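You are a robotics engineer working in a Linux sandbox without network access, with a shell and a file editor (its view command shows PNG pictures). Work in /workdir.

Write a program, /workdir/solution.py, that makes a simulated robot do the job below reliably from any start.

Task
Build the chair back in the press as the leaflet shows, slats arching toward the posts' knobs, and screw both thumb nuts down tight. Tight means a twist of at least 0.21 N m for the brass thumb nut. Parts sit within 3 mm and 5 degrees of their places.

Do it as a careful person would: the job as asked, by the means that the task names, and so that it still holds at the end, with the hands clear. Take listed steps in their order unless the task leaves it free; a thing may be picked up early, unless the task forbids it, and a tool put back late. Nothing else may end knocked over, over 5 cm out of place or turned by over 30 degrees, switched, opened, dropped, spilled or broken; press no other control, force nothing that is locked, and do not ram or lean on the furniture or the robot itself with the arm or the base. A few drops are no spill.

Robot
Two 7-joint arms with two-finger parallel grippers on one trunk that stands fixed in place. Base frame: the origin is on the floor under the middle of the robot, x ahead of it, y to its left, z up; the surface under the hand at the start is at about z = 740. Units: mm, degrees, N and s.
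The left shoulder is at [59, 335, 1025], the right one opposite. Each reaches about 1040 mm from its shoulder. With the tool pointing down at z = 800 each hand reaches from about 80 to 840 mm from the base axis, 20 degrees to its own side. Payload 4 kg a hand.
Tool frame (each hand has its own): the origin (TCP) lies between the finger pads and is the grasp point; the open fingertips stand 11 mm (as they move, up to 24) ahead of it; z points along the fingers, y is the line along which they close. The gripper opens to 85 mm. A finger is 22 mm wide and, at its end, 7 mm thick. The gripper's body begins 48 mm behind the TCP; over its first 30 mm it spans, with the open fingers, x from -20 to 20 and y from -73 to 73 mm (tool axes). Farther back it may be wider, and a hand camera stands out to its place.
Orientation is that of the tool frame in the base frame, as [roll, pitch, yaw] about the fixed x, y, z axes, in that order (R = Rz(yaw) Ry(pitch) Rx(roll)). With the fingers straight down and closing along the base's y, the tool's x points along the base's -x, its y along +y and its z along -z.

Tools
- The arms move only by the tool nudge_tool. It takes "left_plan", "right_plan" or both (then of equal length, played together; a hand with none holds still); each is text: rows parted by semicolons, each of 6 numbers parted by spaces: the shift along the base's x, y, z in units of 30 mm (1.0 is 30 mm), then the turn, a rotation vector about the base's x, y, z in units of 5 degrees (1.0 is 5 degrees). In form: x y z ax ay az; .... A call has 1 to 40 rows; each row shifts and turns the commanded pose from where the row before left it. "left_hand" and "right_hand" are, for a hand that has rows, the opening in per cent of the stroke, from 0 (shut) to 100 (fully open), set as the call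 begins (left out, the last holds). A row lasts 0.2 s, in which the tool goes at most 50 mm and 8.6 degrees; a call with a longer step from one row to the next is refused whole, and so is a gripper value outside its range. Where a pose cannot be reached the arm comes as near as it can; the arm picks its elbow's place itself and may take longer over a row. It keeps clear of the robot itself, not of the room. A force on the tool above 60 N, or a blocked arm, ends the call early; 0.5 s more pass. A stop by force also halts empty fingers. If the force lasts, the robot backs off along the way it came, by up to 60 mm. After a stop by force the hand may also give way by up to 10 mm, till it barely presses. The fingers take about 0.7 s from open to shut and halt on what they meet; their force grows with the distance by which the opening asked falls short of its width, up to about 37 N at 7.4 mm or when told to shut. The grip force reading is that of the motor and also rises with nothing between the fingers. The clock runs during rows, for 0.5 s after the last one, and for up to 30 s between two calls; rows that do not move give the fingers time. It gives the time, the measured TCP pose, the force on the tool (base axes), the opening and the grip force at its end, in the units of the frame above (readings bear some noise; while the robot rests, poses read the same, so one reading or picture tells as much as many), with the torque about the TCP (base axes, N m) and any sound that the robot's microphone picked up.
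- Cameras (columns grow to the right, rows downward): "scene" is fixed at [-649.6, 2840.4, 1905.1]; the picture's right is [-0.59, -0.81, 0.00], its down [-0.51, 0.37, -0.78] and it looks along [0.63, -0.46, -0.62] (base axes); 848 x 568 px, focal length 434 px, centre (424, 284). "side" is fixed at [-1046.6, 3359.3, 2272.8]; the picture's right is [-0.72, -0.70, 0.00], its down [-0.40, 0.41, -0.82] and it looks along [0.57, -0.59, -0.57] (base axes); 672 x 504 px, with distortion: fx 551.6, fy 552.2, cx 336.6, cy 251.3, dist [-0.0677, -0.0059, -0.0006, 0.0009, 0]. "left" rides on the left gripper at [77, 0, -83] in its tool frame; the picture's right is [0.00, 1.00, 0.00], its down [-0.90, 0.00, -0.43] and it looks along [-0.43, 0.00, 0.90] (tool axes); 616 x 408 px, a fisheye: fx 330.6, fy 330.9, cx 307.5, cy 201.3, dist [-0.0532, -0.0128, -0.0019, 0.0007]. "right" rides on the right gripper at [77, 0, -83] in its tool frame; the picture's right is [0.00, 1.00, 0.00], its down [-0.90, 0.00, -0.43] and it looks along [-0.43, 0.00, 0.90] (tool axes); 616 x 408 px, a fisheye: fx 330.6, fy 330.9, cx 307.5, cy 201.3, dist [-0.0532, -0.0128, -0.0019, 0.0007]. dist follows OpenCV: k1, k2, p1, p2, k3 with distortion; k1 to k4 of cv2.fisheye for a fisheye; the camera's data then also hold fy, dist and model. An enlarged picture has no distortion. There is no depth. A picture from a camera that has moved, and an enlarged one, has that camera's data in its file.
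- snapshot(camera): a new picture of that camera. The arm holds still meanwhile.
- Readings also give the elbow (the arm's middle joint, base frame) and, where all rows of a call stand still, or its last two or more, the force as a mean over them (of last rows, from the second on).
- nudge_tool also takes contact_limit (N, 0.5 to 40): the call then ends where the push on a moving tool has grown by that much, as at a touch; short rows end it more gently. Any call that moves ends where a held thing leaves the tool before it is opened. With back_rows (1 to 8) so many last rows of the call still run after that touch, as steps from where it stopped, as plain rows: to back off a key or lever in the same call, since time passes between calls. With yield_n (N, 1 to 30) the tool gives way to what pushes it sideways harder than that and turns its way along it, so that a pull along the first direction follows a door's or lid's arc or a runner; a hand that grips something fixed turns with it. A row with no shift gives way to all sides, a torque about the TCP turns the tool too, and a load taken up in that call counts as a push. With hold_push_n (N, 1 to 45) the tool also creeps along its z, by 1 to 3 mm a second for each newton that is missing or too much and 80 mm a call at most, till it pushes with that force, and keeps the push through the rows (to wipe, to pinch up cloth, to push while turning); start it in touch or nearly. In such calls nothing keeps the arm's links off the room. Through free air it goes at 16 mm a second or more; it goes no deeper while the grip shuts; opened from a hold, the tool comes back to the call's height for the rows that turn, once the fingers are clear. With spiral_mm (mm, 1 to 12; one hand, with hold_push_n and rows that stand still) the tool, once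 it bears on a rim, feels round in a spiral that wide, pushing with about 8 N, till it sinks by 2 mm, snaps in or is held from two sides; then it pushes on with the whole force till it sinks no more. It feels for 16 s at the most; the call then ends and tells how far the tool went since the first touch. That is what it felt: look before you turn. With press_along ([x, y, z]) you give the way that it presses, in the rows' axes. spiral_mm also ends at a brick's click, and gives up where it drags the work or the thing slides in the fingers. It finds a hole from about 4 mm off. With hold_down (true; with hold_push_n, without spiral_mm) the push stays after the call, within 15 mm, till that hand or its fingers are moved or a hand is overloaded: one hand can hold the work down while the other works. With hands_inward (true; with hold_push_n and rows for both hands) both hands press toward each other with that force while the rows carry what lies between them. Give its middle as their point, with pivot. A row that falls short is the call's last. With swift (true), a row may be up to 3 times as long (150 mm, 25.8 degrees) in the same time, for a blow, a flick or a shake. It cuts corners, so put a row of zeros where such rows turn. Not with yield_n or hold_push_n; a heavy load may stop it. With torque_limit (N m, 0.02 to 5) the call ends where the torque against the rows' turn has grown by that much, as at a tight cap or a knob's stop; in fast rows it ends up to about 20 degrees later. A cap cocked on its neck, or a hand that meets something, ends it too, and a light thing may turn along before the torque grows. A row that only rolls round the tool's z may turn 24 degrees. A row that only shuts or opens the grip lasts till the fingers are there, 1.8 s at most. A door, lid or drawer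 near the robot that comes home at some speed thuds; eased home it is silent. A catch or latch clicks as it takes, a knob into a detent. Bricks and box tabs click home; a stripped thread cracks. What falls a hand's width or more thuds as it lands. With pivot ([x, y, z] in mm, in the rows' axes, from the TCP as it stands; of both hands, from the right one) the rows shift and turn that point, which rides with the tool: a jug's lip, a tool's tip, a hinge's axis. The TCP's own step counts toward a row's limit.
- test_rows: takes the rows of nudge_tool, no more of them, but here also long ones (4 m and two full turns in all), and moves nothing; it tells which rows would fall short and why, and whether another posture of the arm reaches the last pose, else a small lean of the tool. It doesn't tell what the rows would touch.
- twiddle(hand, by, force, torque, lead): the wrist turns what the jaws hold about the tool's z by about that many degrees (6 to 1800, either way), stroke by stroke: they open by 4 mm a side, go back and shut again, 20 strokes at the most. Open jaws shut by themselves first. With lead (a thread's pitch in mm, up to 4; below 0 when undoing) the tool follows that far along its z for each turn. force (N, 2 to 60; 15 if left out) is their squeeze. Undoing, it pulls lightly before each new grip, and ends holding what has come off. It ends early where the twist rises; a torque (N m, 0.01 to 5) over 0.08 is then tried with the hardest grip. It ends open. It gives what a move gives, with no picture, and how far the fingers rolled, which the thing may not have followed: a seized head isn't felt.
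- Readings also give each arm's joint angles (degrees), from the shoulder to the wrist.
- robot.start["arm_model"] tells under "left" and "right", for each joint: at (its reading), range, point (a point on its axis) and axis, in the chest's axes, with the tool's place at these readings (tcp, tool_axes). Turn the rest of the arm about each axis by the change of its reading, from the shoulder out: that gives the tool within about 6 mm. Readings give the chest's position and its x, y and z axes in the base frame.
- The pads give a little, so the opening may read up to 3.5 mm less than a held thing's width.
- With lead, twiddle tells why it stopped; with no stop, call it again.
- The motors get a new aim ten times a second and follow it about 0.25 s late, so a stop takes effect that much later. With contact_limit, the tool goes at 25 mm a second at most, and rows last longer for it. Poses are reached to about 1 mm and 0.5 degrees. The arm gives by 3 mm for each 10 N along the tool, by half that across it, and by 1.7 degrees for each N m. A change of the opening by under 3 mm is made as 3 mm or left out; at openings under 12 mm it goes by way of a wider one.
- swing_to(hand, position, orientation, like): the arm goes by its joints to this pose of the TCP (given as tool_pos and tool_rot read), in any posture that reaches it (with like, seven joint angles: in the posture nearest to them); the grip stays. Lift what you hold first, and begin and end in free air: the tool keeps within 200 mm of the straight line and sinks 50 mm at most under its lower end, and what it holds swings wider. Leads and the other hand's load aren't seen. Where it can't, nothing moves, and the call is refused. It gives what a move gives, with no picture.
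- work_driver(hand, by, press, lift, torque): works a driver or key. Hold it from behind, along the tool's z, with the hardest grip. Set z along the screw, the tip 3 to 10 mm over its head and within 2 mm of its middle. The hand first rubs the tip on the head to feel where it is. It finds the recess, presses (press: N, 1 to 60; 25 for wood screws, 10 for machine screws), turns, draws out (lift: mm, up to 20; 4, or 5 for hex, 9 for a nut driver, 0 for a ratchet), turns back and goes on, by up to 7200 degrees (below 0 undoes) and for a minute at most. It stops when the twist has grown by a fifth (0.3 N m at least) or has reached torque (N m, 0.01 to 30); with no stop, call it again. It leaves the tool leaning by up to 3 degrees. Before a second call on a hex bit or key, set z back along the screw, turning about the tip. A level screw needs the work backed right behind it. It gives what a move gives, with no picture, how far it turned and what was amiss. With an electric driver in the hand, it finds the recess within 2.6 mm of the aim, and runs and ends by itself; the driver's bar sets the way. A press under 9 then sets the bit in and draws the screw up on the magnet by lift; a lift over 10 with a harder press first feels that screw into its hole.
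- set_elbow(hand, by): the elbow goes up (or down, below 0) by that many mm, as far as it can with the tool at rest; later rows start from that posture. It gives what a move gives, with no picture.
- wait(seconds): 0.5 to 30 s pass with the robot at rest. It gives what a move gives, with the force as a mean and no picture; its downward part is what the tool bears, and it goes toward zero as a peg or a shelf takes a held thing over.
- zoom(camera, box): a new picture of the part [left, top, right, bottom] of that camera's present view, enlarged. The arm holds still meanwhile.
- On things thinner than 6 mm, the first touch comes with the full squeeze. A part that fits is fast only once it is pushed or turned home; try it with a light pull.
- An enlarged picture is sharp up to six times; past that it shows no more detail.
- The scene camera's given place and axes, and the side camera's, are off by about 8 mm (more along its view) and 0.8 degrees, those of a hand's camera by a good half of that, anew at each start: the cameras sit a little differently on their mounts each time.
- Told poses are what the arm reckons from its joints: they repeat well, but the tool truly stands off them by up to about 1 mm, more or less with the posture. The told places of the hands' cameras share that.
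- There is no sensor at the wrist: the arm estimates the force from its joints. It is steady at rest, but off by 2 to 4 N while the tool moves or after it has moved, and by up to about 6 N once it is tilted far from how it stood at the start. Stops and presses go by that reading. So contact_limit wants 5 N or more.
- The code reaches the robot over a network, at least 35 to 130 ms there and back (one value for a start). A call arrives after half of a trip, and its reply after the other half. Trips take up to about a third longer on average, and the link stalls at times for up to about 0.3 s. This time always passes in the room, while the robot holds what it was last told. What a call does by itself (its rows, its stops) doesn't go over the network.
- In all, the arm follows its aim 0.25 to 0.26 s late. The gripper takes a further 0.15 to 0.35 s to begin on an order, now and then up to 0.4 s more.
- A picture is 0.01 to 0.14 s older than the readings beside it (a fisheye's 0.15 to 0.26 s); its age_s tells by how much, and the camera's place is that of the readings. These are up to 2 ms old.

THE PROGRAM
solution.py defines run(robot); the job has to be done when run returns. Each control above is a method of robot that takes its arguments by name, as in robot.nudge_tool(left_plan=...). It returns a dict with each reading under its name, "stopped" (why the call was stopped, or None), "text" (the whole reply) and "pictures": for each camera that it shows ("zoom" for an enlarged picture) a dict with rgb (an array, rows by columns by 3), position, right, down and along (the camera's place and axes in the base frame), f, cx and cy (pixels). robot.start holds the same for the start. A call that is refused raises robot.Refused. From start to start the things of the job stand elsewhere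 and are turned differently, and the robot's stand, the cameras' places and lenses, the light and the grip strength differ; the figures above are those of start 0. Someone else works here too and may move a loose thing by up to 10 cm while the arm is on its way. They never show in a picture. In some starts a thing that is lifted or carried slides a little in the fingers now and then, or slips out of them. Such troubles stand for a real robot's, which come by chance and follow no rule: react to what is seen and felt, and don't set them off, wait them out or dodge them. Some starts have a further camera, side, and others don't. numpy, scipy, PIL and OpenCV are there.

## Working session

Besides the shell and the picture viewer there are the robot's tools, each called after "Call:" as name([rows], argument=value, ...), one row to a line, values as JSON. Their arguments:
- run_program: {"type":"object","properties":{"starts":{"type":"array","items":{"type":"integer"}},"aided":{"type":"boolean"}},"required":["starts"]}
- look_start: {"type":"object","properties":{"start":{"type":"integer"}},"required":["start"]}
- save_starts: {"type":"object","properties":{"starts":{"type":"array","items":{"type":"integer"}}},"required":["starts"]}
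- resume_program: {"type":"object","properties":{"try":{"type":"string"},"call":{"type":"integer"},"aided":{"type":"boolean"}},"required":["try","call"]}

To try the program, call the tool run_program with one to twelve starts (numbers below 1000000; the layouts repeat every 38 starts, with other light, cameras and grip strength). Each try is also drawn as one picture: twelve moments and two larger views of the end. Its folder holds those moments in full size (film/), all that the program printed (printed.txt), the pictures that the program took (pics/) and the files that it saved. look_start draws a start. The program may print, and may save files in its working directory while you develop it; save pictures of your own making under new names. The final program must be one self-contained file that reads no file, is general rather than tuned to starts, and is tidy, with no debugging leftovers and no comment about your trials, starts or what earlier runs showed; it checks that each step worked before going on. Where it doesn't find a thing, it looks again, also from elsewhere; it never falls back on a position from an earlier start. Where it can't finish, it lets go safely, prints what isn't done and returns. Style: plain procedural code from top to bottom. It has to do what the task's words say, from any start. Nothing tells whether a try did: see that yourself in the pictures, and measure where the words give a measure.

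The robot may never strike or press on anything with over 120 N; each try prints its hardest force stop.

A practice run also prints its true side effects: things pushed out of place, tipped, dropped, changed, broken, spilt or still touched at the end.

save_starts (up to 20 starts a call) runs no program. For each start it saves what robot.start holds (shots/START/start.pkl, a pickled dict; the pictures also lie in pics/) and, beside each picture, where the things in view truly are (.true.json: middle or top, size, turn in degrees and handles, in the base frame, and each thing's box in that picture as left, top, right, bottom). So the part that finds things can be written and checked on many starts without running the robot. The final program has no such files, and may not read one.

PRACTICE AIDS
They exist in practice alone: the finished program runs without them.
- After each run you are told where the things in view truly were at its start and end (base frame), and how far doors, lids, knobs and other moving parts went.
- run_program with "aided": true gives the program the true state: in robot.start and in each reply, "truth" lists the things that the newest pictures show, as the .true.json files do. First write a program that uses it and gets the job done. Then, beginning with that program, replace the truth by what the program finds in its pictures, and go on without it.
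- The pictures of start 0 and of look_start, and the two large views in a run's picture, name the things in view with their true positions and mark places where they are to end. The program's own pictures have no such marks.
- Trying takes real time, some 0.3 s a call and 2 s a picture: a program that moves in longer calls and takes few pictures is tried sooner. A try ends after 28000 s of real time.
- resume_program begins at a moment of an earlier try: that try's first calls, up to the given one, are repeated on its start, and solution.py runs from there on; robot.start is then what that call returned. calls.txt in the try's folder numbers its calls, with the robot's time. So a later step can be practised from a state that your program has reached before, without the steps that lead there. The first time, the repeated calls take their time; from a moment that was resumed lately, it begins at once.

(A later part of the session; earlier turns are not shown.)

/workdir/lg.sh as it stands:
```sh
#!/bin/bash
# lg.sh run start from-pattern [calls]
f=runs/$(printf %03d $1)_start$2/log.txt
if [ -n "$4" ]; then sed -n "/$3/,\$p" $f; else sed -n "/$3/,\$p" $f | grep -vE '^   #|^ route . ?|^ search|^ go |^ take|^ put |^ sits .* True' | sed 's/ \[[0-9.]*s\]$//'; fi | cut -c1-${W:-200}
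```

```bash
cd /workdir && c(){ sed -E 's/STOP.*left the tool.*/LEFT/; s/STOP.*/STOP/; s/ F \[[^]]*\] T \[[^]]*\]//; s/J \[[^]]*\]//; s/ \[[0-9.]*s\]$//' | grep -vE 'route|^ go'; }; sed -n '466,548p' runs/031_start50/log.txt | c | cut -c1-185; grep -A14 'fit161' runs/031_start48/log.txt | sed -E 's/J \[[^]]*\]//' | cut -c1-150
```

```text
   #311 414s nudge r [454.8, -351.6, 807.5] [180.0, -20.1, -104.6] w 66.7   
   #312 416s nudge r [451.1, -366.8, 765.6] [180.0, -20.1, -104.6] w 66.7  {'contact_limit': 10} 
   #313 418s nudge r [450.8, -366.8, 765.5] [180.0, -20.1, -104.6] w 49.9  {'right_hand': 0.0} 
   #314 420s nudge r [450.2, -366.4, 815.7] [180.0, -20.1, -104.6] w 49.9   
 take 
   #315 422s swing r [468.5, -341.7, 827.9] [-180.0, -18.2, -94.0] w 6.4   LEFT
  !! go raised Trouble('stopped (right hand): the held thing left the tool; the commanded pose is now the measured one')
  !! put raised Trouble('stopped (right hand): the held thing left the tool; the commanded pose is now the measured one')
   #316 423s nudge r [468.4, -342.6, 827.1] [179.9, -18.3, -94.4] w 66.1  {'right_hand': 77.65} 
   #317 425s nudge r [470.2, -320.9, 893.7] [-180.0, -18.3, -94.5] w 66.1   
 put_back 
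   #318 427s swing r [406.6, -299.7, 1027.2] [175.8, -23.0, -60.1] w 66.1   
   #319 428s nudge r [406.8, -299.6, 1026.9] [175.7, -23.1, -60.2] w 66.1   
   #320 429s nudge r [406.8, -299.7, 1026.9] [175.7, -23.1, -60.2] w 84.7  {'right_hand': 100.0} 
 look_at right True cost 0.1
 spot saddle 0.78(446 -454 80) 0.56(666 -296 -89)
  fit92 recognise saddle 1 r sure 0.61 ev 43 moved [ 0.4 -1.5  0.   0.   0.  -3.1] -> (446.4 -455.7 752.0 y76.9 t0.0) true saddle d[-0.6 -0.7  0. ] y-103.0 t180
 search 
 choose_grasp saddle 1 right cost 2.2 w50/66/66 pick (446.9 -453.6 765.1 y-103.1 t20.0) place (652.6 -157.2 947.1 y90.0 t20.0)
   #323 433s swing r [452.5, -430.6, 831.0] [179.9, -20.1, -103.3] w 84.7   
   #324 433s nudge r [452.5, -430.3, 830.9] [180.0, -20.1, -103.2] w 84.7   
   #325 435s nudge r [452.5, -430.3, 830.9] [180.0, -20.1, -103.2] w 66.1  {'right_hand': 77.65} 
  fit93 still_there saddle 1 r sure 0.75 ev 51 moved [ 0.2  0.6  0.   0.   0.  -0.1] -> (446.6 -455.2 752.0 y76.8 t0.0) true saddle d[-0.4 -0.2  0. ] y-103.0 t180
   #327 436s nudge r [450.2, -438.0, 807.1] [180.0, -20.1, -103.2] w 66.1   
   #328 439s nudge r [446.7, -453.6, 764.8] [180.0, -20.1, -103.2] w 66.1  {'contact_limit': 10} 
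   #329 440s nudge r [446.7, -453.2, 765.0] [180.0, -20.1, -103.2] w 49.9  {'right_hand': 0.0} 
   #330 442s nudge r [446.9, -453.2, 815.3] [180.0, -20.0, -103.2] w 49.9   
 take 
   #331 450s swing r [438.3, -219.2, 1121.4] [-163.1, 4.6, 43.2] w 49.9   
   #332 453s swing r [652.9, -157.3, 990.6] [179.9, -19.9, 89.8] w 49.9   
   #333 454s nudge r [652.6, -157.2, 990.5] [179.9, -19.9, 89.8] w 49.9   
  fit94 bearings saddle 1 r sure 0.73 ev 28 moved [ 0.6  0.   0.1  0.   0.  -0. ] -> (653.2 -155.0 922.1 y-0.0 t0.0) 
  fit95 measure_hold saddle 1 r sure 0.55 ev 48 moved [ 0.2 -1.2 -2.9  1.8 -0.  -0. ] -> (652.8 -156.2 974.5 y89.7 t1.7) true saddle d[-0.2 -0.2 -1.5] y90.0 t177
  fit96 measure_hold saddle 1 r sure 0.36 ev 26 moved [ 0.1 -0.2 -3.2 -4.8 -0.  -0.1] -> (652.8 -155.2 974.3 y89.7 t4.9) true saddle d[-0.2  0.8 -1.7] y90.0 t177
   #335 455s nudge r [652.6, -155.5, 968.2] [179.9, -18.4, 90.1] w 49.9   
   #336 457s nudge r [653.7, -155.4, 960.8] [179.9, -18.4, 90.1] w 49.9  {'contact_limit': 8} STOP
  fit97 measure_hold saddle 1 r sure 0.55 ev 50 moved [-0.3  0.  -0.2  0.4  0.   0. ] -> (653.6 -154.8 944.6 y90.0 t0.7) true saddle d[-0.4 -0.8 -1.4] y90.0 t179
  fit98 measure_hold saddle 1 r sure 0.55 ev 50 moved [-0.3  0.  -0.2  0.5  0.   0. ] -> (653.6 -154.8 944.5 y90.0 t0.7) true saddle d[-0.4 -0.8 -1.5] y90.0 t179
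 sits saddle 1 False [ 0.5  0.2 10.5  0.7 -0.1  0.1]
   #338 458s nudge r [652.6, -155.0, 967.8] [-180.0, -18.4, 90.1] w 49.9   
   #339 459s nudge r [652.2, -155.1, 993.5] [-179.7, -17.3, 89.8] w 49.9   
  fit99 bearings saddle 1 r sure 0.73 ev 23 moved [ 0.9 -0.   0.1  0.   0.  -0. ] -> (653.5 -155.0 922.1 y-0.0 t0.0) 
  fit100 measure_hold saddle 1 r sure 0.56 ev 51 moved [ 0.1 -0.1 -0.3 -0.  -0.  -0. ] -> (652.2 -154.9 977.0 y89.8 t0.5) true saddle d[ 0.2 -0.9 -2. ] y90.0 t179
   #341 460s nudge r [652.8, -155.3, 968.4] [-179.7, -17.3, 89.8] w 49.9   
   #342 461s nudge r [653.3, -155.4, 968.6] [-179.9, -17.8, 89.9] w 49.9   
   #343 463s nudge r [654.5, -154.9, 960.5] [179.5, -17.7, 90.1] w 49.9  {'contact_limit': 13} STOP
  fit101 measure_hold saddle 1 r sure 0.55 ev 50 moved [-0.  -0.   0.2 -0.1 -0.  -0. ] -> (654.7 -154.6 944.2 y89.9 t0.5) true saddle d[-0.3 -0.6 -1.8] y90.0 t179
  fit102 measure_hold saddle 1 r sure 0.55 ev 50 moved [-0.  -0.   0.2 -0.1 -0.  -0. ] -> (654.7 -154.6 944.2 y89.9 t0.5) true saddle d[-0.3 -0.6 -1.8] y90.0 t179
 sits saddle 1 False [ 1.2  0.4 10.1 -0.1 -0.5 -0. ]
   #345 464s nudge r [654.3, -155.0, 968.3] [179.4, -17.8, 90.1] w 49.9   
   #346 465s nudge r [652.1, -155.1, 993.0] [-179.9, -17.9, 89.9] w 49.9   
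  fit103 bearings saddle 1 r sure 0.74 ev 26 moved [0.8 0.  0.1 0.  0.  0.1] -> (653.5 -155.0 922.1 y0.1 t0.0) 
  fit104 measure_hold saddle 1 r sure 0.56 ev 51 moved [ 0.3  0.3  0.2  0.  -0.  -0. ] -> (652.4 -154.5 976.9 y89.9 t0.1) true saddle d[ 0.4 -0.5 -2.1] y90.0 t179
   #348 467s nudge r [653.4, -155.6, 967.5] [-179.9, -17.9, 89.9] w 49.9   
   #349 468s nudge r [653.5, -155.7, 968.7] [-180.0, -17.9, 90.4] w 49.9   
   #350 469s nudge r [653.1, -155.7, 968.7] [-179.8, -17.5, 89.8] w 49.9   
   #351 470s nudge r [654.7, -155.3, 960.4] [179.5, -17.5, 90.0] w 49.9  {'contact_limit': 18} 
  fit105 measure_hold saddle 1 r sure 0.56 ev 51 moved [-0.  -0.3 -0.3 -0.   0.   0. ] -> (655.2 -155.1 944.0 y89.8 t0.7) true saddle d[ 0.2 -1.1 -2. ] y90.0 t179
 sits saddle 1 False [ 1.7 -0.1  9.8 -0.3 -0.6 -0.3]
   #353 472s nudge r [652.8, -155.4, 968.2] [-179.7, -17.5, 89.8] w 49.9   
   #354 473s nudge r [652.0, -155.9, 993.3] [-179.9, -17.9, 89.9] w 49.9   
  fit106 bearings saddle 1 r sure 0.74 ev 27 moved [ 0.8  0.2  0.1  0.   0.  -0. ] -> (653.4 -154.9 922.1 y-0.0 t0.0) 
  fit107 measure_hold saddle 1 r sure 0.55 ev 49 moved [-0.2  0.1 -0.  -0.  -0.  -0. ] -> (652.1 -155.5 976.8 y89.9 t0.1) true saddle d[ 0.1 -0.5 -2.2] y90.0 t179
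  fit108 measure_hold saddle 1 r sure 0.55 ev 49 moved [-0.2  0.1 -0.  -0.   0.  -0. ] -> (652.1 -155.5 976.8 y89.9 t0.1) true saddle d[ 0.1 -0.5 -2.2] y90.0 t179
   #356 475s nudge r [653.0, -156.0, 968.5] [-179.9, -17.9, 89.8] w 49.9   
   #357 476s nudge r [653.0, -155.9, 968.6] [-179.9, -17.9, 89.8] w 49.9   
   #358 477s nudge r [655.0, -154.9, 960.1] [179.3, -17.9, 90.0] w 49.9  {'contact_limit': 23} 
  fit109 measure_hold saddle 1 r sure 0.55 ev 50 moved [ 0.1 -0.1  0.2 -0.3  0.   0. ] -> (655.4 -154.6 943.8 y89.8 t0.8) true saddle d[ 0.4 -0.6 -2.2] y90.0 t179
  fit110 measure_hold saddle 1 r sure 0.55 ev 50 moved [ 0.1 -0.1  0.2 -0.3  0.   0. ] -> (655.4 -154.6 943.8 y89.8 t0.8) true saddle d[ 0.4 -0.6 -2.2] y90.0 t179
 sits saddle 1 False [ 2.1  0.5  9.8 -0.2 -0.8 -0.2]
   #360 479s nudge r [653.1, -155.5, 967.9] [-179.9, -17.9, 89.9] w 49.9   
  !! put raised Trouble('the saddle would not go into its place')
   #361 480s nudge r [653.3, -155.1, 1018.2] [-179.9, -17.9, 89.9] w 49.9   
   #362 484s swing r [467.7, -255.7, 983.7] [-169.2, 19.5, -1.6] w 49.9   
   #363 489s swing r [450.7, -427.3, 808.3] [-179.0, -16.5, -95.6] w 31.6   LEFT
  !! go raised Trouble('stopped (right hand): the held thing left the tool; the commanded pose is now the measured one')
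  fit161 measure_nut nut 1 r sure 0.64 ev 49 moved [-0.2  0.  -0.1  0.  -0.  -6.1] -> (652.9 -230.3 975.0 y-14.6 t0.0) true nut d[-0.1 -0.3  0. ] y38.
 measure_nut sunk 8.37 [0.8s]
   #731 1133s nudge r [650.7, -234.2, 995.8] [-179.8, -15.0, 60.0] F [-2.3, 0.2, 1.3] T [0.29, 0.24, 0.33] w 31.5  {'right_hand': 0.0} 
   #732 1136s nudge r [649.0, -229.3, 995.5] [-179.9, -15.2, -11.0] F [-0.4, 2.8, -0.1] T [0.58, 0.02, 0.83] w 31.3   
   #733 1137s nudge r [649.2, -228.9, 995.5] [-180.0, -15.1, -17.5] F [0.3, 2.2, -0.5] T [0.57, 0.12, 0.53] w 32.0   
   #734 1138s nudge r [649.6, -228.6, 995.5] [-179.9, -15.0, -23.6] F [0.6, 3.2, 0.0] T [0.45, 0.3, 0.56] w 32.0   
   #735 1139s nudge r [650.1, -228.4, 995.6] [-179.9, -15.0, -29.9] F [0.6, 2.0, 0.1] T [0.6, 0.32, 0.33] w 31.5   
   #736 1140s nudge r [650.0, -228.2, 995.7] [-179.8, -15.0, -35.7] F [0.0, 2.6, 1.4] T [0.65, -0.01, 0.27] w 30.8   
   #737 1140s nudge r [650.2, -227.8, 995.8] [179.9, -15.2, -40.9] F [0.9, 2.6, 0.9] T [0.39, 0.05, 0.74] w 31.3   
   #738 1141s nudge r [650.7, -227.6, 995.9] [-179.9, -15.3, -47.4] F [1.8, 2.2, 0.9] T [0.25, 0.12, 0.52] w 32.0   
   #739 1142s nudge r [650.9, -227.4, 995.9] [-179.7, -15.1, -53.4] F [2.3, 1.6, 0.5] T [0.47, -0.03, 0.28] w 32.0   
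   #740 1143s nudge r [651.5, -228.1, 996.0] [-179.7, -15.2, -59.8] F [0.7, 1.3, 1.1] T [0.51, 0.02, 0.42] w 31.5   
   #741 1144s nudge r [650.5, -228.0, 995.6] [-179.7, -15.2, -59.9] F [0.0, -1.3, 0.6] T [0.39, 0.19, 0.08] w 41.6  {'right_hand': 49.41} 
   #742 1148s nudge r [650.5, -234.8, 994.8] [-180.0, -15.1, 60.0] F [1.5, -0.2, 0.4] T [0.32, 0.44, 0.21] w 41.6   
 stroke True False [19.0s]
```

```bash
cd /workdir && for s in 45 52 47 54; do grep '^=== slat' runs/031_start$s/log.txt | cut -c1-60; done; ls runs/031_start45/state*; W=200 ./lg.sh 31 45 '=== slat' 1 | sed -E 's/STOP.*/STOP/; s/J \[[^]]*\]//' | grep -vE 'route|^ go|choose' | sed -n '16,62p'
```

```text
=== slat at call 151 clock 164 real 193 goal (752.1 -135.0 8
=== slat at call 150 clock 174 real 208 goal (702.2 -135.7 8
=== slat at call 179 clock 219 real 246 goal (702.5 -75.7 85
=== slat at call 209 clock 262 real 283 goal (702.7 -15.7 85
=== slat at call 153 clock 172 real 207 goal (652.8 -185.2 8
=== slat at call 204 clock 238 real 273 goal (652.9 -125.2 8
=== slat at call 230 clock 274 real 305 goal (653.0 -65.2 85
=== slat at call 153 clock 173 real 200 goal (603.5 -185.7 8
=== slat at call 203 clock 231 real 260 goal (603.4 -125.7 8
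=== slat at call 227 clock 259 real 288 goal (603.4 -65.7 85
runs/031_start45/state126.pkl
runs/031_start45/state151.pkl
runs/031_start45/state41.pkl
runs/031_start45/state72.pkl
runs/031_start45/state97.pkl
   #163 191s swing l [615.5, 484.2, 1199.9] [-158.9, -47.0, -15.7] F [-1.1, -1.9, -1.8] T [0.25, -0.38, -0.01] w 25.9   
   #164 197s swing l [764.6, -157.3, 974.4] [-179.8, -44.8, -0.5] F [-1.1, -0.4, -1.1] T [0.19, -0.34, 0.02] w 25.9   
   #165 198s nudge l [764.5, -157.4, 974.9] [-179.8, -44.8, -0.5] F [-1.2, -0.5, -1.2] T [0.2, -0.34, 0.03] w 25.9   
   #166 202s swing r [386.2, -312.0, 988.3] [-157.2, -23.1, -43.7] F [-1.1, 2.4, 0.0] T [-0.26, -0.19, -0.07] w 85.3   
   #167 205s swing r [497.1, -310.0, 925.2] [-159.0, -25.1, -38.8] F [-0.9, 3.3, 0.4] T [-0.31, -0.08, -0.01] w 85.3   
   #168 206s nudge r [496.9, -310.1, 925.5] [-158.9, -25.1, -38.8] F [-0.9, 3.3, 0.3] T [-0.31, -0.09, -0.01] w 85.3   
 look_at right True cost 1.0 [5.3s]
  fit62 bearings slat 2 l sure 0.53 ev 33 moved [0.2 1.9 0.1 0.  0.  0. ] -> (752.2 -133.1 782.1 y0.0 t0.0)  [0.0s]
  fit63 bearings slat 2 r sure 0.59 ev 26 moved [-1.5 -2.7  0.1  0.   0.  -0. ] -> (752.0 -149.3 782.1 y-0.0 t0.0)  [0.0s]
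  fit64 measure_hold slat 2 lr sure 0.52 ev 45 moved [-2.   0.1 -0.5  0.1 -2.  -0. ] -> (772.5 -157.0 897.1 y-89.9 t1.8) true slat d[-3.5  0.7 -0.9] y-90.0 t0 [0.1s]
  fit65 measure_hold slat 2 lr sure 0.67 ev 85 moved [ 0.6  1.3 -0.8 -0.2  0.2 -0.2] -> (775.1 -155.9 896.7 y-90.1 t0.4) true slat d[-0.9  1.8 -1.3] y-90.0 t0 [0.1s]
   #171 208s nudge l [741.0, -134.4, 951.4] [-179.9, -44.8, 0.0] F [-1.6, -1.6, -3.5] T [0.24, -0.66, 0.28] w 25.9   
   #172 209s nudge l [740.9, -134.4, 951.1] [-179.4, -45.5, -0.3] F [-1.0, -1.4, -2.9] T [0.23, -0.52, 0.29] w 25.9   
   #173 210s nudge l [741.2, -135.4, 951.1] [-179.5, -45.5, -0.2] F [-1.8, -1.4, -1.7] T [0.25, -0.5, 0.26] w 25.9   
   #174 211s nudge l [742.2, -135.4, 940.1] [-179.5, -45.8, -0.3] F [-0.1, -0.2, -1.4] T [0.11, -0.29, 0.18] w 25.9  {'contact_limit': 8} STOP
  fit66 measure_hold slat 2 lr sure 0.58 ev 95 moved [-0.8  0.5 -0.2  0.2  1.2 -0.1] -> (753.4 -133.1 862.0 y-90.2 t0.7) true slat d[-0.7  2.6 -1.1] y-90.0 t0 [0.1s]
 sits slat 2 False [ 1.1  0.  10.9  0.3  0.6 -0.2] [0.0s]
   #177 212s nudge l [742.4, -135.7, 951.5] [-179.6, -45.8, -0.2] F [-1.6, -1.4, -3.7] T [0.19, -0.75, 0.08] w 25.9   
   #178 214s nudge l [772.0, -137.5, 976.6] [-179.8, -46.3, 0.0] F [-1.4, -1.1, -2.8] T [0.06, -0.52, 0.01] w 25.9   
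   #179 216s swing r [506.5, -318.6, 926.9] [-157.0, -13.5, -44.2] F [-0.6, 3.8, -1.5] T [-0.11, -0.32, -0.09] w 85.3   
   #180 216s nudge r [506.4, -318.5, 926.8] [-157.0, -13.5, -44.2] F [-0.6, 3.8, -1.7] T [-0.14, -0.34, -0.1] w 85.3   
 look_at right True cost 0.5 [1.6s]
  fit67 bearings slat 2 l sure 0.65 ev 38 moved [0.1 2.2 0.1 0.  0.  0. ] -> (752.2 -132.8 782.1 y0.0 t0.0)  [0.0s]
  fit68 bearings slat 2 r sure 0.58 ev 27 moved [-1.2 -2.8  0.   0.   0.  -0. ] -> (752.3 -149.5 782.0 y-0.0 t0.0)  [0.0s]
  fit69 measure_hold slat 2 lr sure 0.70 ev 86 moved [-0.2  0.4  0.2 -0.2 -0.2 -0.3] -> (783.9 -134.7 898.7 y-90.4 t0.2) true slat d[-1.2  3.  -1.2] y-90.0 t0 [0.1s]
   #183 218s nudge l [740.9, -135.6, 952.1] [-180.0, -46.3, 0.6] F [0.4, -1.1, -2.2] T [0.17, -0.28, 0.06] w 25.9   
   #184 219s nudge l [740.6, -135.1, 949.8] [-179.2, -46.0, 0.1] F [-0.7, -1.4, -1.6] T [0.19, -0.39, 0.08] w 25.9   
   #185 220s nudge l [740.9, -136.7, 951.1] [-179.5, -46.5, 0.2] F [-0.1, -0.8, -2.5] T [0.14, -0.38, 0.04] w 25.9   
   #186 222s nudge l [742.1, -135.7, 939.3] [-179.7, -47.2, 0.5] F [-2.0, 0.6, 9.2] T [0.29, -0.49, 0.11] w 25.9  {'contact_limit': 13} 
  fit70 measure_hold slat 2 lr sure 0.60 ev 94 moved [-1.5  0.1  0.5 -0.   1.4  0.1] -> (753.4 -133.0 862.2 y-89.8 t0.5) true slat d[-0.5  2.7 -0.8] y-89.0 t0 [0.1s]
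 sits slat 2 False [ 1.3 -0.1 11.1 -0.1  0.5  0.3] [0.0s]
   #189 224s nudge l [741.1, -135.1, 949.8] [-179.8, -46.0, 0.5] F [-1.1, -0.6, -2.7] T [0.14, -0.6, -0.01] w 25.9   
   #190 225s nudge l [772.3, -138.4, 974.6] [-179.7, -47.5, 0.5] F [-1.1, -1.6, -2.4] T [0.17, -0.45, 0.09] w 25.9   
 look_at right True cost 1.1 [0.3s]
  fit71 bearings slat 2 l sure 0.63 ev 42 moved [-0.1  1.9  0.   0.   0.  -0. ] -> (751.9 -133.2 782.0 y-0.0 t0.0)  [0.0s]
  fit72 bearings slat 2 r sure 0.59 ev 28 moved [-1.5 -3.1  0.   0.   0.  -0. ] -> (752.0 -149.8 782.0 y-0.0 t0.0)  [0.0s]
  fit73 measure_hold slat 2 lr sure 0.66 ev 74 moved [ 0.6  0.3  0.3 -0.1 -0.6 -0.2] -> (784.7 -135.3 897.9 y-90.0 t0.5) true slat d[-0.3  2.4 -1.1] y-89.0 t1 [0.1s]
   #193 227s nudge l [740.5, -136.4, 950.6] [-179.6, -47.0, 0.4] F [-0.9, -0.8, -2.9] T [0.1, -0.53, 0.06] w 25.9   
   #194 228s nudge l [740.5, -136.3, 949.2] [-179.6, -46.9, 0.3] F [-0.8, -1.1, -2.2] T [0.13, -0.4, 0.18] w 25.9   
   #195 229s nudge l [740.5, -136.4, 949.5] [-179.6, -47.0, 0.3] F [-0.8, -1.0, -2.1] T [0.12, -0.41, 0.17] w 25.9   
   #196 231s nudge l [741.5, -136.5, 938.9] [-179.7, -47.7, 0.4] F [-3.1, 0.3, 10.4] T [0.33, -0.48, 0.17] w 25.9  {'contact_limit': 18} 
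  fit74 measure_hold slat 2 lr sure 0.67 ev 100 moved [-1.3 -0.4  0.  -0.   1.1 -0. ] -> (752.9 -133.8 862.3 y-90.1 t0.5) true slat d[-1.1  2.9 -0.7] y-89.0 t1 [0.1s]
 sits slat 2 False [ 1.  -0.7 11.2 -0.2  0.5 -0. ] [0.0s]
   #199 232s nudge l [739.7, -136.8, 949.1] [-179.4, -47.1, 0.2] F [-1.4, -0.4, -2.6] T [0.01, -0.58, 0.02] w 25.9   
   #200 234s nudge l [772.0, -138.2, 975.1] [-179.2, -48.3, 0.1] F [-1.4, -1.5, -2.6] T [0.21, -0.46, 0.09] w 25.9   
 look_at right True cost 2.9 [0.2s]
  fit75 bearings slat 2 l sure 0.49 ev 34 moved [-0.4  2.3  0.   0.   0.  -0. ] -> (751.7 -132.8 782.0 y-0.0 t0.0)  [0.0s]
```

```bash
cd /workdir && wc -l src/*.py && cat src/a_geom.py src/b_arm.py
```

```text
  134 src/a_geom.py
  361 src/b_arm.py
  167 src/c_fit.py
   86 src/d_look.py
  114 src/e_parts.py
   84 src/f_find.py
  131 src/g_plan.py
  179 src/h_survey.py
  304 src/i_carry.py
  108 src/j_screw.py
   36 src/k_run.py
   75 src/z_log.py
 1779 total
import itertools

import cv2
import numpy as np
from scipy.ndimage import gaussian_filter1d
from scipy.spatial import ConvexHull
from scipy.spatial.distance import cdist
from scipy.spatial.transform import Rotation

# ---------------------------------------------------------------- poses (4x4, mm and degrees)

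UP = np.array([0.0, 0.0, 1.0])


def frame(at=(0, 0, 0), turn=(0, 0, 0)):
    pose = np.eye(4)
    pose[:3, :3] = Rotation.from_rotvec(np.radians(turn)).as_matrix()
    pose[:3, 3] = at
    return pose


def shift(x=0.0, y=0.0, z=0.0):
    return frame((x, y, z))


def turn(x=0.0, y=0.0, z=0.0):
    return frame(turn=(x, y, z))


def inv(pose):
    return np.linalg.inv(pose)


def apply(pose, points):
    return np.asarray(points, float) @ pose[:3, :3].T + pose[:3, 3]


def nudged(pose, step):
    """The pose shifted by step[:3] and turned about its origin by step[3:], both in base axes."""
    out = turn(*step[3:]) @ pose
    out[:3, 3] = pose[:3, 3] + step[:3]
    return out


def gap(start, end):
    """The step that takes one pose to another."""
    spin = Rotation.from_matrix(end[:3, :3] @ start[:3, :3].T).as_rotvec(degrees=True)
    return np.r_[end[:3, 3] - start[:3, 3], spin]


def size(vector):
    return float(np.linalg.norm(vector))


def unit(vectors):
    vectors = np.asarray(vectors, float)
    return vectors / np.maximum(np.linalg.norm(vectors, axis=-1, keepdims=True), 1e-9)


def yaw_of(pose):
    return float(np.degrees(np.arctan2(pose[1, 0], pose[0, 0])))


def tilt_of(pose):
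    return float(np.degrees(np.arccos(np.clip(pose[2, 2], -1, 1))))


def aim(at, heading, pitch):
    """A tool pose whose fingers point `pitch` off straight down toward `heading`, camera on top."""
    return frame(at) @ turn(z=heading) @ turn(y=-pitch) @ turn(x=180)


# ---------------------------------------------------------------- shapes of the parts


def box(x0, x1, y0, y1, z0, z1):
    return np.array(list(itertools.product((x0, x1), (y0, y1), (z0, z1))), float)


def ring(radius, z, x=0.0, y=0.0, sides=24):
    angle = np.arange(sides) * 2 * np.pi / sides
    return np.c_[x + radius * np.cos(angle), y + radius * np.sin(angle), np.full(sides, z)]


def lathe(profile, x=0.0, y=0.0, sides=24):
    return np.vstack([ring(radius, z, x, y, sides) for radius, z in profile])


def rectangle(half_x, half_y, z, x=0.0, y=0.0):
    return np.array([[x + a * half_x, y + b * half_y, z] for a, b in ((1, 1), (-1, 1), (-1, -1), (1, -1))])


def shape(solids, marks=(), spacing=2.0):
    """A part made of convex solids (point sets) and marks (closed lines, seen where they run counterclockwise).

    Its edges are kept as sample points, each with the edge's direction and the normals of the two
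    faces that meet there."""
    planes, edges = [], []
    for points in solids:
        hull = ConvexHull(points)
        planes.append(np.unique(hull.equations.round(6), axis=0))
        for face, (corners, neighbours) in enumerate(zip(hull.simplices, hull.neighbors)):
            for k, other in enumerate(neighbours):
                one, two = hull.equations[face, :3], hull.equations[other, :3]
                if other > face and one @ two < 0.99995:
                    edges.append((points[corners[k - 1]], points[corners[k - 2]], one, two, one @ two < 0.88))
    for line in marks:
        normal = unit(np.cross(line[1] - line[0], line[2] - line[1]))
        edges += [(a, b, normal, normal, True) for a, b in zip(line, np.roll(line, 1, axis=0))]
    rows = []
    for a, b, one, two, sharp in edges:
        length = size(b - a)
        count = int(np.clip(round(length / spacing), 1, 12 + length / spacing / 3))
        rows += [np.r_[a + (b - a) * (k + 0.5) / count, (b - a) / length, one, two, sharp] for k in range(count)]
    rows = np.array(rows)

    def solid_at(points):
        return np.any([(points @ each[:, :3].T + each[:, 3]).max(axis=1) < 0 for each in planes], axis=0)

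    points, one, two = rows[:, :3], 0.3 * rows[:, 6:9], 0.3 * rows[:, 9:12]
    if len(solids) > 1:
        seam = (solid_at(points + one - two) | solid_at(points - one + two)) & ~solid_at(points + one + two)
        rows = rows[~(seam & (np.abs((one * two).sum(axis=1)) < 0.04))]
    return {"solids": solids, "planes": planes, "points": rows[:, :3], "along": rows[:, 3:6],
            "one": rows[:, 6:9], "two": rows[:, 9:12], "sharp": rows[:, 12] > 0}


def joined(things, radius=np.inf):
    """Several parts (shape, pose) as one, with only those edges that lie within a radius of its origin."""
    out = {key: np.vstack([part[key] @ pose[:3, :3].T for part, pose in things]) for key in ("along", "one", "two")}
    out["points"] = np.vstack([apply(pose, part["points"]) for part, pose in things])
    out["sharp"] = np.hstack([part["sharp"] for part, _ in things])
    out = {key: rows[np.linalg.norm(out["points"], axis=1) < radius] for key, rows in out.items()}
    return dict(out, planes=[planes @ inv(pose) for part, pose in things for planes in part["planes"]])
# ---------------------------------------------------------------- the robot and its arms

HANDS = ("right", "left")
OTHER = {"left": "right", "right": "left"}
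SIDE = {"left": 1, "right": -1}
UPPER_ARM, FOREARM, WRIST = 420.8, 314.4, 309.5
PARKED = {"left": np.array([-35.0, -20, 0, 95, 0, 80, 0]), "right": np.array([0.0, -25, 0, 90, 0, 85, 0])}
NOW = {}      # the robot and its latest readings
AIM = {}      # the pose that each tool was last told to take
NOTHING = np.zeros((0, 4))
LOAD = {"left": NOTHING, "right": NOTHING}      # balls round what a hand holds, in its frame
CHANCE = np.random.default_rng(0)


class Trouble(Exception):
    """A step did not work out."""


class Lost(Trouble):
    """A thing is not where it should be; the first argument tells where that is."""


def call(control, **arguments):
    reply = getattr(NOW["robot"], control)(**arguments)
    NOW.update(reply)
    return reply


def tool(hand):
    pose = shift(*NOW[hand + "_tool_pos"])
    pose[:3, :3] = Rotation.from_euler("xyz", NOW[hand + "_tool_rot"], degrees=True).as_matrix()
    return pose


def joints(hand):
    return np.array(NOW[hand + "_joint angles"], float)


def opening(hand):
    return NOW[hand + "_gripper_width"]


def chain(hand, angles):
    """For each posture, a point on each joint's axis, the axes, and the tool's pose."""
    model, angles = NOW["arm_model"][hand], np.atleast_2d(angles)
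    spin = np.tile(np.array(NOW["chest axes"], float).T, (len(angles), 1, 1))
    place = np.tile(np.array(NOW["chest position"], float), (len(angles), 1))
    points, axes = np.zeros((2, len(angles), 7, 3))
    for k, (point, axis) in enumerate(zip(np.array(model["point"]), unit(model["axis"]))):
        points[:, k], axes[:, k] = spin @ point + place, spin @ axis
        spin = spin @ Rotation.from_rotvec(np.radians(angles[:, k:k + 1] - model["at"][k]) * axis).as_matrix()
        place = points[:, k] - spin @ point
    poses = np.tile(np.eye(4), (len(angles), 1, 1))
    poses[:, :3, :3] = spin @ Rotation.from_matrix(np.array(model["tool_axes"]).T).as_matrix()
    poses[:, :3, 3] = spin @ np.array(model["tcp"]) + place
    return points, axes, poses


def jacobian(points, axes, poses):
    """Tool speeds for each joint's speed: shifts in units of 300 mm, turns in radians."""
    return np.concatenate([np.cross(axes, poses[:, None, :3, 3] - points) / 300, axes], axis=2).transpose(0, 2, 1)


def settle(hand, angles, pose, rounds=3):
    """Bring the tool from nearby postures to the pose by the least change; also tells which got there."""
    for _ in range(rounds):
        points, axes, poses = chain(hand, angles)
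        error = np.c_[(pose[:3, 3] - poses[:, :3, 3]) / 300,
                      Rotation.from_matrix(pose[:3, :3] @ poses[:, :3, :3].transpose(0, 2, 1)).as_rotvec()]
        speeds = jacobian(points, axes, poses)
        back = speeds.transpose(0, 2, 1)
        angles = angles + np.degrees(back @ np.linalg.solve(speeds @ back + 1e-5 * np.eye(6), error[..., None]))[..., 0]
    return angles, np.linalg.norm(error, axis=1) < 0.004


def stretch(hand, poses):
    """How far the wrist would be from the shoulder."""
    shoulder = chain(hand, np.zeros(7))[0][0, 1]
    return np.linalg.norm(poses[..., :3, 3] - WRIST * poses[..., :3, 2] - shoulder, axis=-1)


def postures(hand, pose):
    """Postures all round the elbow's circle that put the tool at the pose."""
    points, axes, rest = chain(hand, np.zeros(7))
    shoulder, wrist = points[0, 1], pose[:3, 3] - WRIST * pose[:3, 2]
    span, line = size(wrist - shoulder), unit(wrist - shoulder)
    if not 250 < span < UPPER_ARM + FOREARM - 3:
        return np.zeros((0, 7))
    along = (UPPER_ARM ** 2 - FOREARM ** 2 + span ** 2) / (2 * span)
    aside = unit(np.cross(line, UP))
    swivel = np.radians(np.arange(-96, 97, 12))[:, None]
    elbow = along * line + np.sqrt(UPPER_ARM ** 2 - along ** 2) * (
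        np.cos(swivel) * np.cross(aside, line) + np.sin(swivel) * aside)
    upper, fore = unit(elbow), unit(wrist - shoulder - elbow)
    hinge = unit(np.cross(upper, fore))
    first = Rotation.from_matrix(np.stack([np.cross(hinge, upper), hinge, upper], axis=2))
    second = Rotation.from_matrix(np.stack([np.cross(hinge, fore), hinge, fore], axis=2))
    last = second.inv() * Rotation.from_matrix(pose[:3, :3] @ rest[0, :3, :3].T)
    bend = np.degrees(np.arccos((upper * fore).sum(axis=1)))
    ways = [[angles, angles * (1, -1, 1) + (180, 0, 180)]
            for angles in (part.as_euler("ZYZ", degrees=True) for part in (first, last))]
    angles = np.vstack([np.c_[a, bend, b] for a in ways[0] for b in ways[1]])
    angles, there = settle(hand, (angles * np.round(axes[0].sum(axis=1)) + 180) % 360 - 180, pose, 5)
    return angles[there & (slack(hand, angles) > 0)]


def limits(hand):
    """The ranges that the joints are kept in; the wrist is never bent backward."""
    low, high = np.array(NOW["arm_model"][hand]["range"]).T
    return np.maximum(low + 6, (-130, -60, -130, 0, -130, 2, -180)), np.minimum(high - 6, (130, 120, 130, 180, 130, 120, 180))


def slack(hand, angles):
    """How many degrees the nearest joint is from where it should stop."""
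    low, high = limits(hand)
    return np.minimum(angles - low, high - angles).min(axis=-1)


def strain(hand, angles):
    """A cost that grows near the joints' stops and where the arm is nimble in too few ways."""
    nimble = np.linalg.svd(jacobian(*chain(hand, angles)), compute_uv=False)[:, -1]
    return (np.maximum(0, 1 - slack(hand, angles) / 20) ** 2 * 3 + np.maximum(0, 1 - nimble / 0.3) ** 2 * 5)


def between(start, end, length, angle):
    """Poses from after the start to the end, no farther apart than the length and the angle."""
    step = gap(start, end)
    count = int(max(1, np.ceil(size(step[:3]) / length), np.ceil(size(step[3:]) / angle)))
    return [nudged(start, step * (k + 1) / count) for k in range(count)]


# ---------------------------------------------------------------- keeping clear of things


def fingertip(width):
    """How far the fingertips stand ahead of the grasp point."""
    return np.sqrt(57.5 ** 2 - (width / 2 - 5.7) ** 2) - 33.0


def hand_balls(width):
    """Balls (x, y, z, radius) that cover the gripper and the wrist, in the tool's frame."""
    tip, half = fingertip(width), width / 2
    finger = [(x, half + 4, tip - z, 4) for x in (-7.5, 0, 7.5) for z in (3.5, 11, 19)]
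    finger += [(x, half + out, tip - z, r) for x in (-5, 5) for out, z, r in ((7, 29, 7), (13, 42, 12), (22, 52, 13))]
    finger += [(0, 30 + half / 2, -58, 17), (0, 50 + half / 5, -75, 17), (0, 18, -68, 22)]
    finger += [(-42, 10, -92, 18), (-42, 10, -110, 18), (55, 22, -152, 30)]
    body = [(0, 0, -110, 44), (80, 0, -98, 27)]
    body += [(0, 0, z, 52) for z in (-170, -215, -260)]
    return np.array(finger + [(x, -y, z, r) for x, y, z, r in finger] + body)


def carried(poses, balls):
    return np.einsum("nij,kj->nki", poses[:, :3, :3], balls[:, :3]) + poses[:, None, :3, 3]


def arm_balls(hand, angles, width, load):
    """The centres, for each posture, and the radii of balls that cover an arm with its load."""
    points, _, poses = chain(hand, angles)
    share = np.linspace(0, 1, 7)[None, 1:, None]
    links = [points[:, a, None] + share * (points[:, b, None] - points[:, a, None]) for a, b in ((1, 3), (3, 5))]
    balls = np.vstack([hand_balls(width), load])
    radii = np.r_[62, 62, 62, 62, 66, 82, 62, 58, 58, 58, 58, 66, balls[:, 3]]
    return np.concatenate(links + [carried(poses, balls)], axis=1), radii


def room_for(centres, radii, blocks):
    """For each set of balls, the least distance to any of the blocks (pose, half sizes)."""
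    least = np.full(len(centres), 60.0)
    low, high = centres.min(axis=0) - radii[:, None] - 60, centres.max(axis=0) + radii[:, None] + 60
    for pose, half in blocks:
        extent = np.abs(pose[:3, :3]) @ half
        near = ((high > pose[:3, 3] - extent) & (low < pose[:3, 3] + extent)).all(axis=1)
        if near.any():
            out = np.abs((centres[:, near] - pose[:3, 3]) @ pose[:3, :3]) - half
            distance = np.linalg.norm(np.maximum(out, 0), axis=2) + np.minimum(out.max(axis=2), 0)
            least = np.minimum(least, (distance - radii[near]).min(axis=1))
    return least


def apart(hand, angles, width, load, others):
    """For each posture, the least distance to the other arm in any of its postures."""
    centres, radii = arm_balls(hand, angles, width, load)
    big = (radii > 16) | (np.arange(len(radii)) >= len(radii) - len(load))
    least = np.full(len(centres), 200.0)
    for posture in others:
        theirs, their_radii = arm_balls(OTHER[hand], posture, opening(OTHER[hand]), LOAD[OTHER[hand]])
        distance = (cdist(centres[:, big].reshape(-1, 3), theirs[0]) - their_radii).min(axis=1)
        least = np.minimum(least, (distance.reshape(len(centres), -1) - radii[big]).min(axis=1) - 55)
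    return least


def room(hand, angles, width, load, blocks, others=None):
    """For each posture, the least distance to the blocks, to the arm's own upper part and to the other arm.

    The other arm is taken as it stands, unless postures are given for it."""
    centres, radii = arm_balls(hand, angles, width, load)
    big = np.flatnonzero((radii > 16) | (np.arange(len(radii)) >= len(radii) - len(load)))[10:]
    own = np.linalg.norm(centres[:, big, None] - centres[:, None, :4], axis=3) - radii[big, None]
    return np.min([room_for(centres, radii, blocks), own.min(axis=(1, 2)) - 55,
                   apart(hand, angles, width, load, [joints(OTHER[hand])] if others is None else others)], axis=0)


def tracks_along(hand, angles, path, width, blocks):
    """For those postures from which the tool can follow the path: how the joints would go, and the strain."""
    tracks, cost = angles[:, None], np.zeros(len(angles))
    for pose in [path[0]] + [pose for a, b in zip(path, path[1:]) for pose in between(a, b, 35, 8)]:
        if len(tracks):
            angles, there = settle(hand, tracks[:, -1], pose)
            keep = there & (slack(hand, angles) > 0) & (room(hand, angles, width, NOTHING, blocks, [PARKED[OTHER[hand]]]) > 0)
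            cost = np.maximum(cost, strain(hand, angles))[keep]
            tracks = np.concatenate([tracks, angles[:, None]], axis=1)[keep]
    return tracks, cost


def can_follow(hand, path, width, blocks):
    return len(tracks_along(hand, joints(hand)[None], [tool(hand)] + path, width, blocks)[0]) > 0


def best_track(hand, path, width, blocks):
    """The cost of the best way for the joints to take the tool along a path, and their postures on it."""
    tracks, cost = tracks_along(hand, postures(hand, path[0]), path, width, blocks)
    if not len(tracks):
        return np.inf, None
    first = tracks[:, 0]
    centres, radii = arm_balls(hand, first, width, NOTHING)
    cost = cost + np.maximum(0, 1 - room_for(centres[:, :12], radii[:12], blocks) / 60) ** 2 * 2
    cost = cost + np.abs(first - joints(hand)).max(axis=1) / 120 + ((first[:, 0::2] / 130) ** 2).sum(axis=1) / 2
    return cost.min(), tracks[np.argmin(cost)]


def effort(start, end):
    """How long and how wide a swing between postures is."""
    change = np.abs(np.asarray(end) - start)
    return change.max(axis=-1) + 0.4 * change[..., :4].sum(axis=-1)


def free_share(starts, targets, free):
    """For each swing between postures, the share of it that can be gone through free postures."""
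    counts = np.ceil(np.abs(targets - starts).max(axis=1) / 1.6).clip(1)
    done, going = np.zeros(len(starts)), np.ones(len(starts), bool)
    while going.any():
        shares = np.minimum(1, (done[going, None] + np.arange(1, 13)) / counts[going, None])
        angles = starts[going, None] + shares[..., None] * (targets - starts)[going, None]
        steps = free(angles.reshape(-1, 7)).reshape(-1, 12).cumprod(axis=1).sum(axis=1)
        done[going] += steps
        going[going] = (steps == 12) & (done < counts)[going]
    return np.minimum(1, done / counts)


def shortened(way, free):
    """The cost and the postures of the shortest way that goes through some of a way's postures."""
    first, second = np.triu_indices(len(way), 1)
    clear = (second == first + 1) | (free_share(way[first], way[second], free) == 1)
    best = [(0.0, [])] + [(np.inf, [])] * (len(way) - 1)
    for a, b in zip(first[clear], second[clear]):
        best[b] = min(best[b], (best[a][0] + effort(way[a], way[b]) + 20, best[a][1] + [b]))
    return best[-1][0], list(way[best[-1][1]])


def route(hand, goal, blocks, straight):
    """Postures through which the arm can swing to the goal without touching anything, or None.

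    Trees of free swings are grown from both ends until they meet."""
    ends, width = np.array([joints(hand), goal]), opening(hand)
    tight = room(hand, ends, width, LOAD[hand], blocks) - 2

    def free(angles):
        wanted = (tight + 1.5 * np.abs(angles[:, None] - ends).max(axis=2)).min(axis=1)
        return (room(hand, angles, width, LOAD[hand], blocks) >= np.minimum(22, wanted)) & (chain(hand, angles)[2][:, 2, 2] < 0)

    def grow(tree, targets):
        tips = np.array([branch[-1] for branch in tree])
        nearest = effort(tips[:, None], targets).argmin(axis=0)
        shares = free_share(tips[nearest], targets, free)
        stops = tips[nearest] + (np.where(shares < 1, 0.7 * shares, 1)[:, None] * (targets - tips[nearest]))
        new = [tree[k] + [stop] for k, stop in zip(nearest, stops)]
        tree += [branch for branch in new if effort(*branch[-2:]) > 8]
        return new, shares == 1

    if straight and free_share(ends[:1], ends[1:], free)[0] == 1:
        return [goal]
    line, trees = np.linspace(*ends, 5), [[[end]] for end in ends]
    raised = [settle(hand, angles[None], shift(x=-back, z=up) @ pose, 5)[0][0]
              for angles, pose in zip(line, chain(hand, line)[2]) for up, back in ((70, 0), (140, 40), (220, 100), (60, 120))]
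    for count in range(30):
        near = np.vstack([raised, line, (line + PARKED[hand]) / 2])
        targets = np.clip(CHANCE.normal(near, min(45, 4 * (count - straight) ** 2 + 1)), *limits(hand))
        mine = grow(trees[count % 2], targets)[0]
        theirs, met = grow(trees[1 - count % 2], np.array([branch[-1] for branch in mine]))
        ways = [np.array(a + b[-2::-1])[::1 - count % 2 * 2] for a, b, there in zip(mine, theirs, met) if there]
        if ways:
            ways = sorted(ways, key=lambda way: effort(way[:-1], way[1:]).sum())[:4]
            return min((shortened(way, free) for way in ways), key=lambda result: result[0])[1]
    return None


# ---------------------------------------------------------------- moving


def swing(hand, goal):
    """Go by the joints, in pieces short enough for the tool to keep near a straight line; tells if it went."""
    start = joints(hand)
    track = chain(hand, np.linspace(start, goal, 21))[2]
    places = track[:, :3, 3]
    if (np.linalg.norm(places - np.linspace(places[0], places[-1], 21), axis=1).max() > 150
            or places[:, 2].min() < places[[0, -1], 2].min() - 35):
        return swing(hand, (start + goal) / 2) and swing(hand, goal)
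    try:
        call("swing_to", hand=hand, position=places[-1].tolist(), like=goal.tolist(),
             orientation=Rotation.from_matrix(track[-1, :3, :3]).as_euler("xyz", degrees=True).tolist())
    except NOW["robot"].Refused:
        return False
    AIM[hand] = tool(hand) if NOW["stopped"] else track[-1]
    if NOW["stopped"]:
        raise Trouble(NOW["stopped"])
    return True


def travel(hand, goal, blocks):
    """Swing to a posture; tells whether a way there was found."""
    for attempt in range(5):
        if np.abs(goal - joints(hand)).max() < 0.5:
            return True
        stops = route(hand, goal, blocks, attempt == 0)
        if stops is None:
            break
        if all(swing(hand, stop) for stop in stops):
            return not move(hand, [], rest=1)
    return False


def move(hand, poses, speed=150, width=None, rest=0, **options):
    """Take the tool along straight lines through the poses; tells whether it was stopped on the way."""
    steps = [AIM[hand]]
    for pose in poses:
        steps += between(steps[-1], pose, speed * 0.2, 8.5)
    steps += steps[-1:] * rest
    if width is not None:
        options[hand + "_hand"] = float(np.clip(width / 0.85, 0, 100))
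    for first in range(0, len(steps) - 1, 40):
        piece = steps[first:first + 41]
        rows = [gap(a, b) / (30, 30, 30, 5, 5, 5) for a, b in zip(piece, piece[1:])]
        call("nudge_tool", **{hand + "_plan": ";".join(" ".join(f"{v:.5f}" for v in row) for row in rows)}, **options)
        AIM[hand] = piece[-1]
        if NOW["stopped"]:
            AIM[hand] = tool(hand)
            return True
    return False


def grip(hand, width):
    move(hand, [], width=width, rest=1)


def move_exactly(hand, pose, span):
    """Take the tool to a pose, and make up for what it falls short by at the far end of a span."""
    move(hand, [pose], 80, rest=1)
    for _ in range(2):
        short = gap(tool(hand), pose)
        if size(short[:3]) + np.radians(size(short[3:])) * span > 0.7:
            move(hand, [nudged(AIM[hand], 0.8 * short)], rest=1)
```

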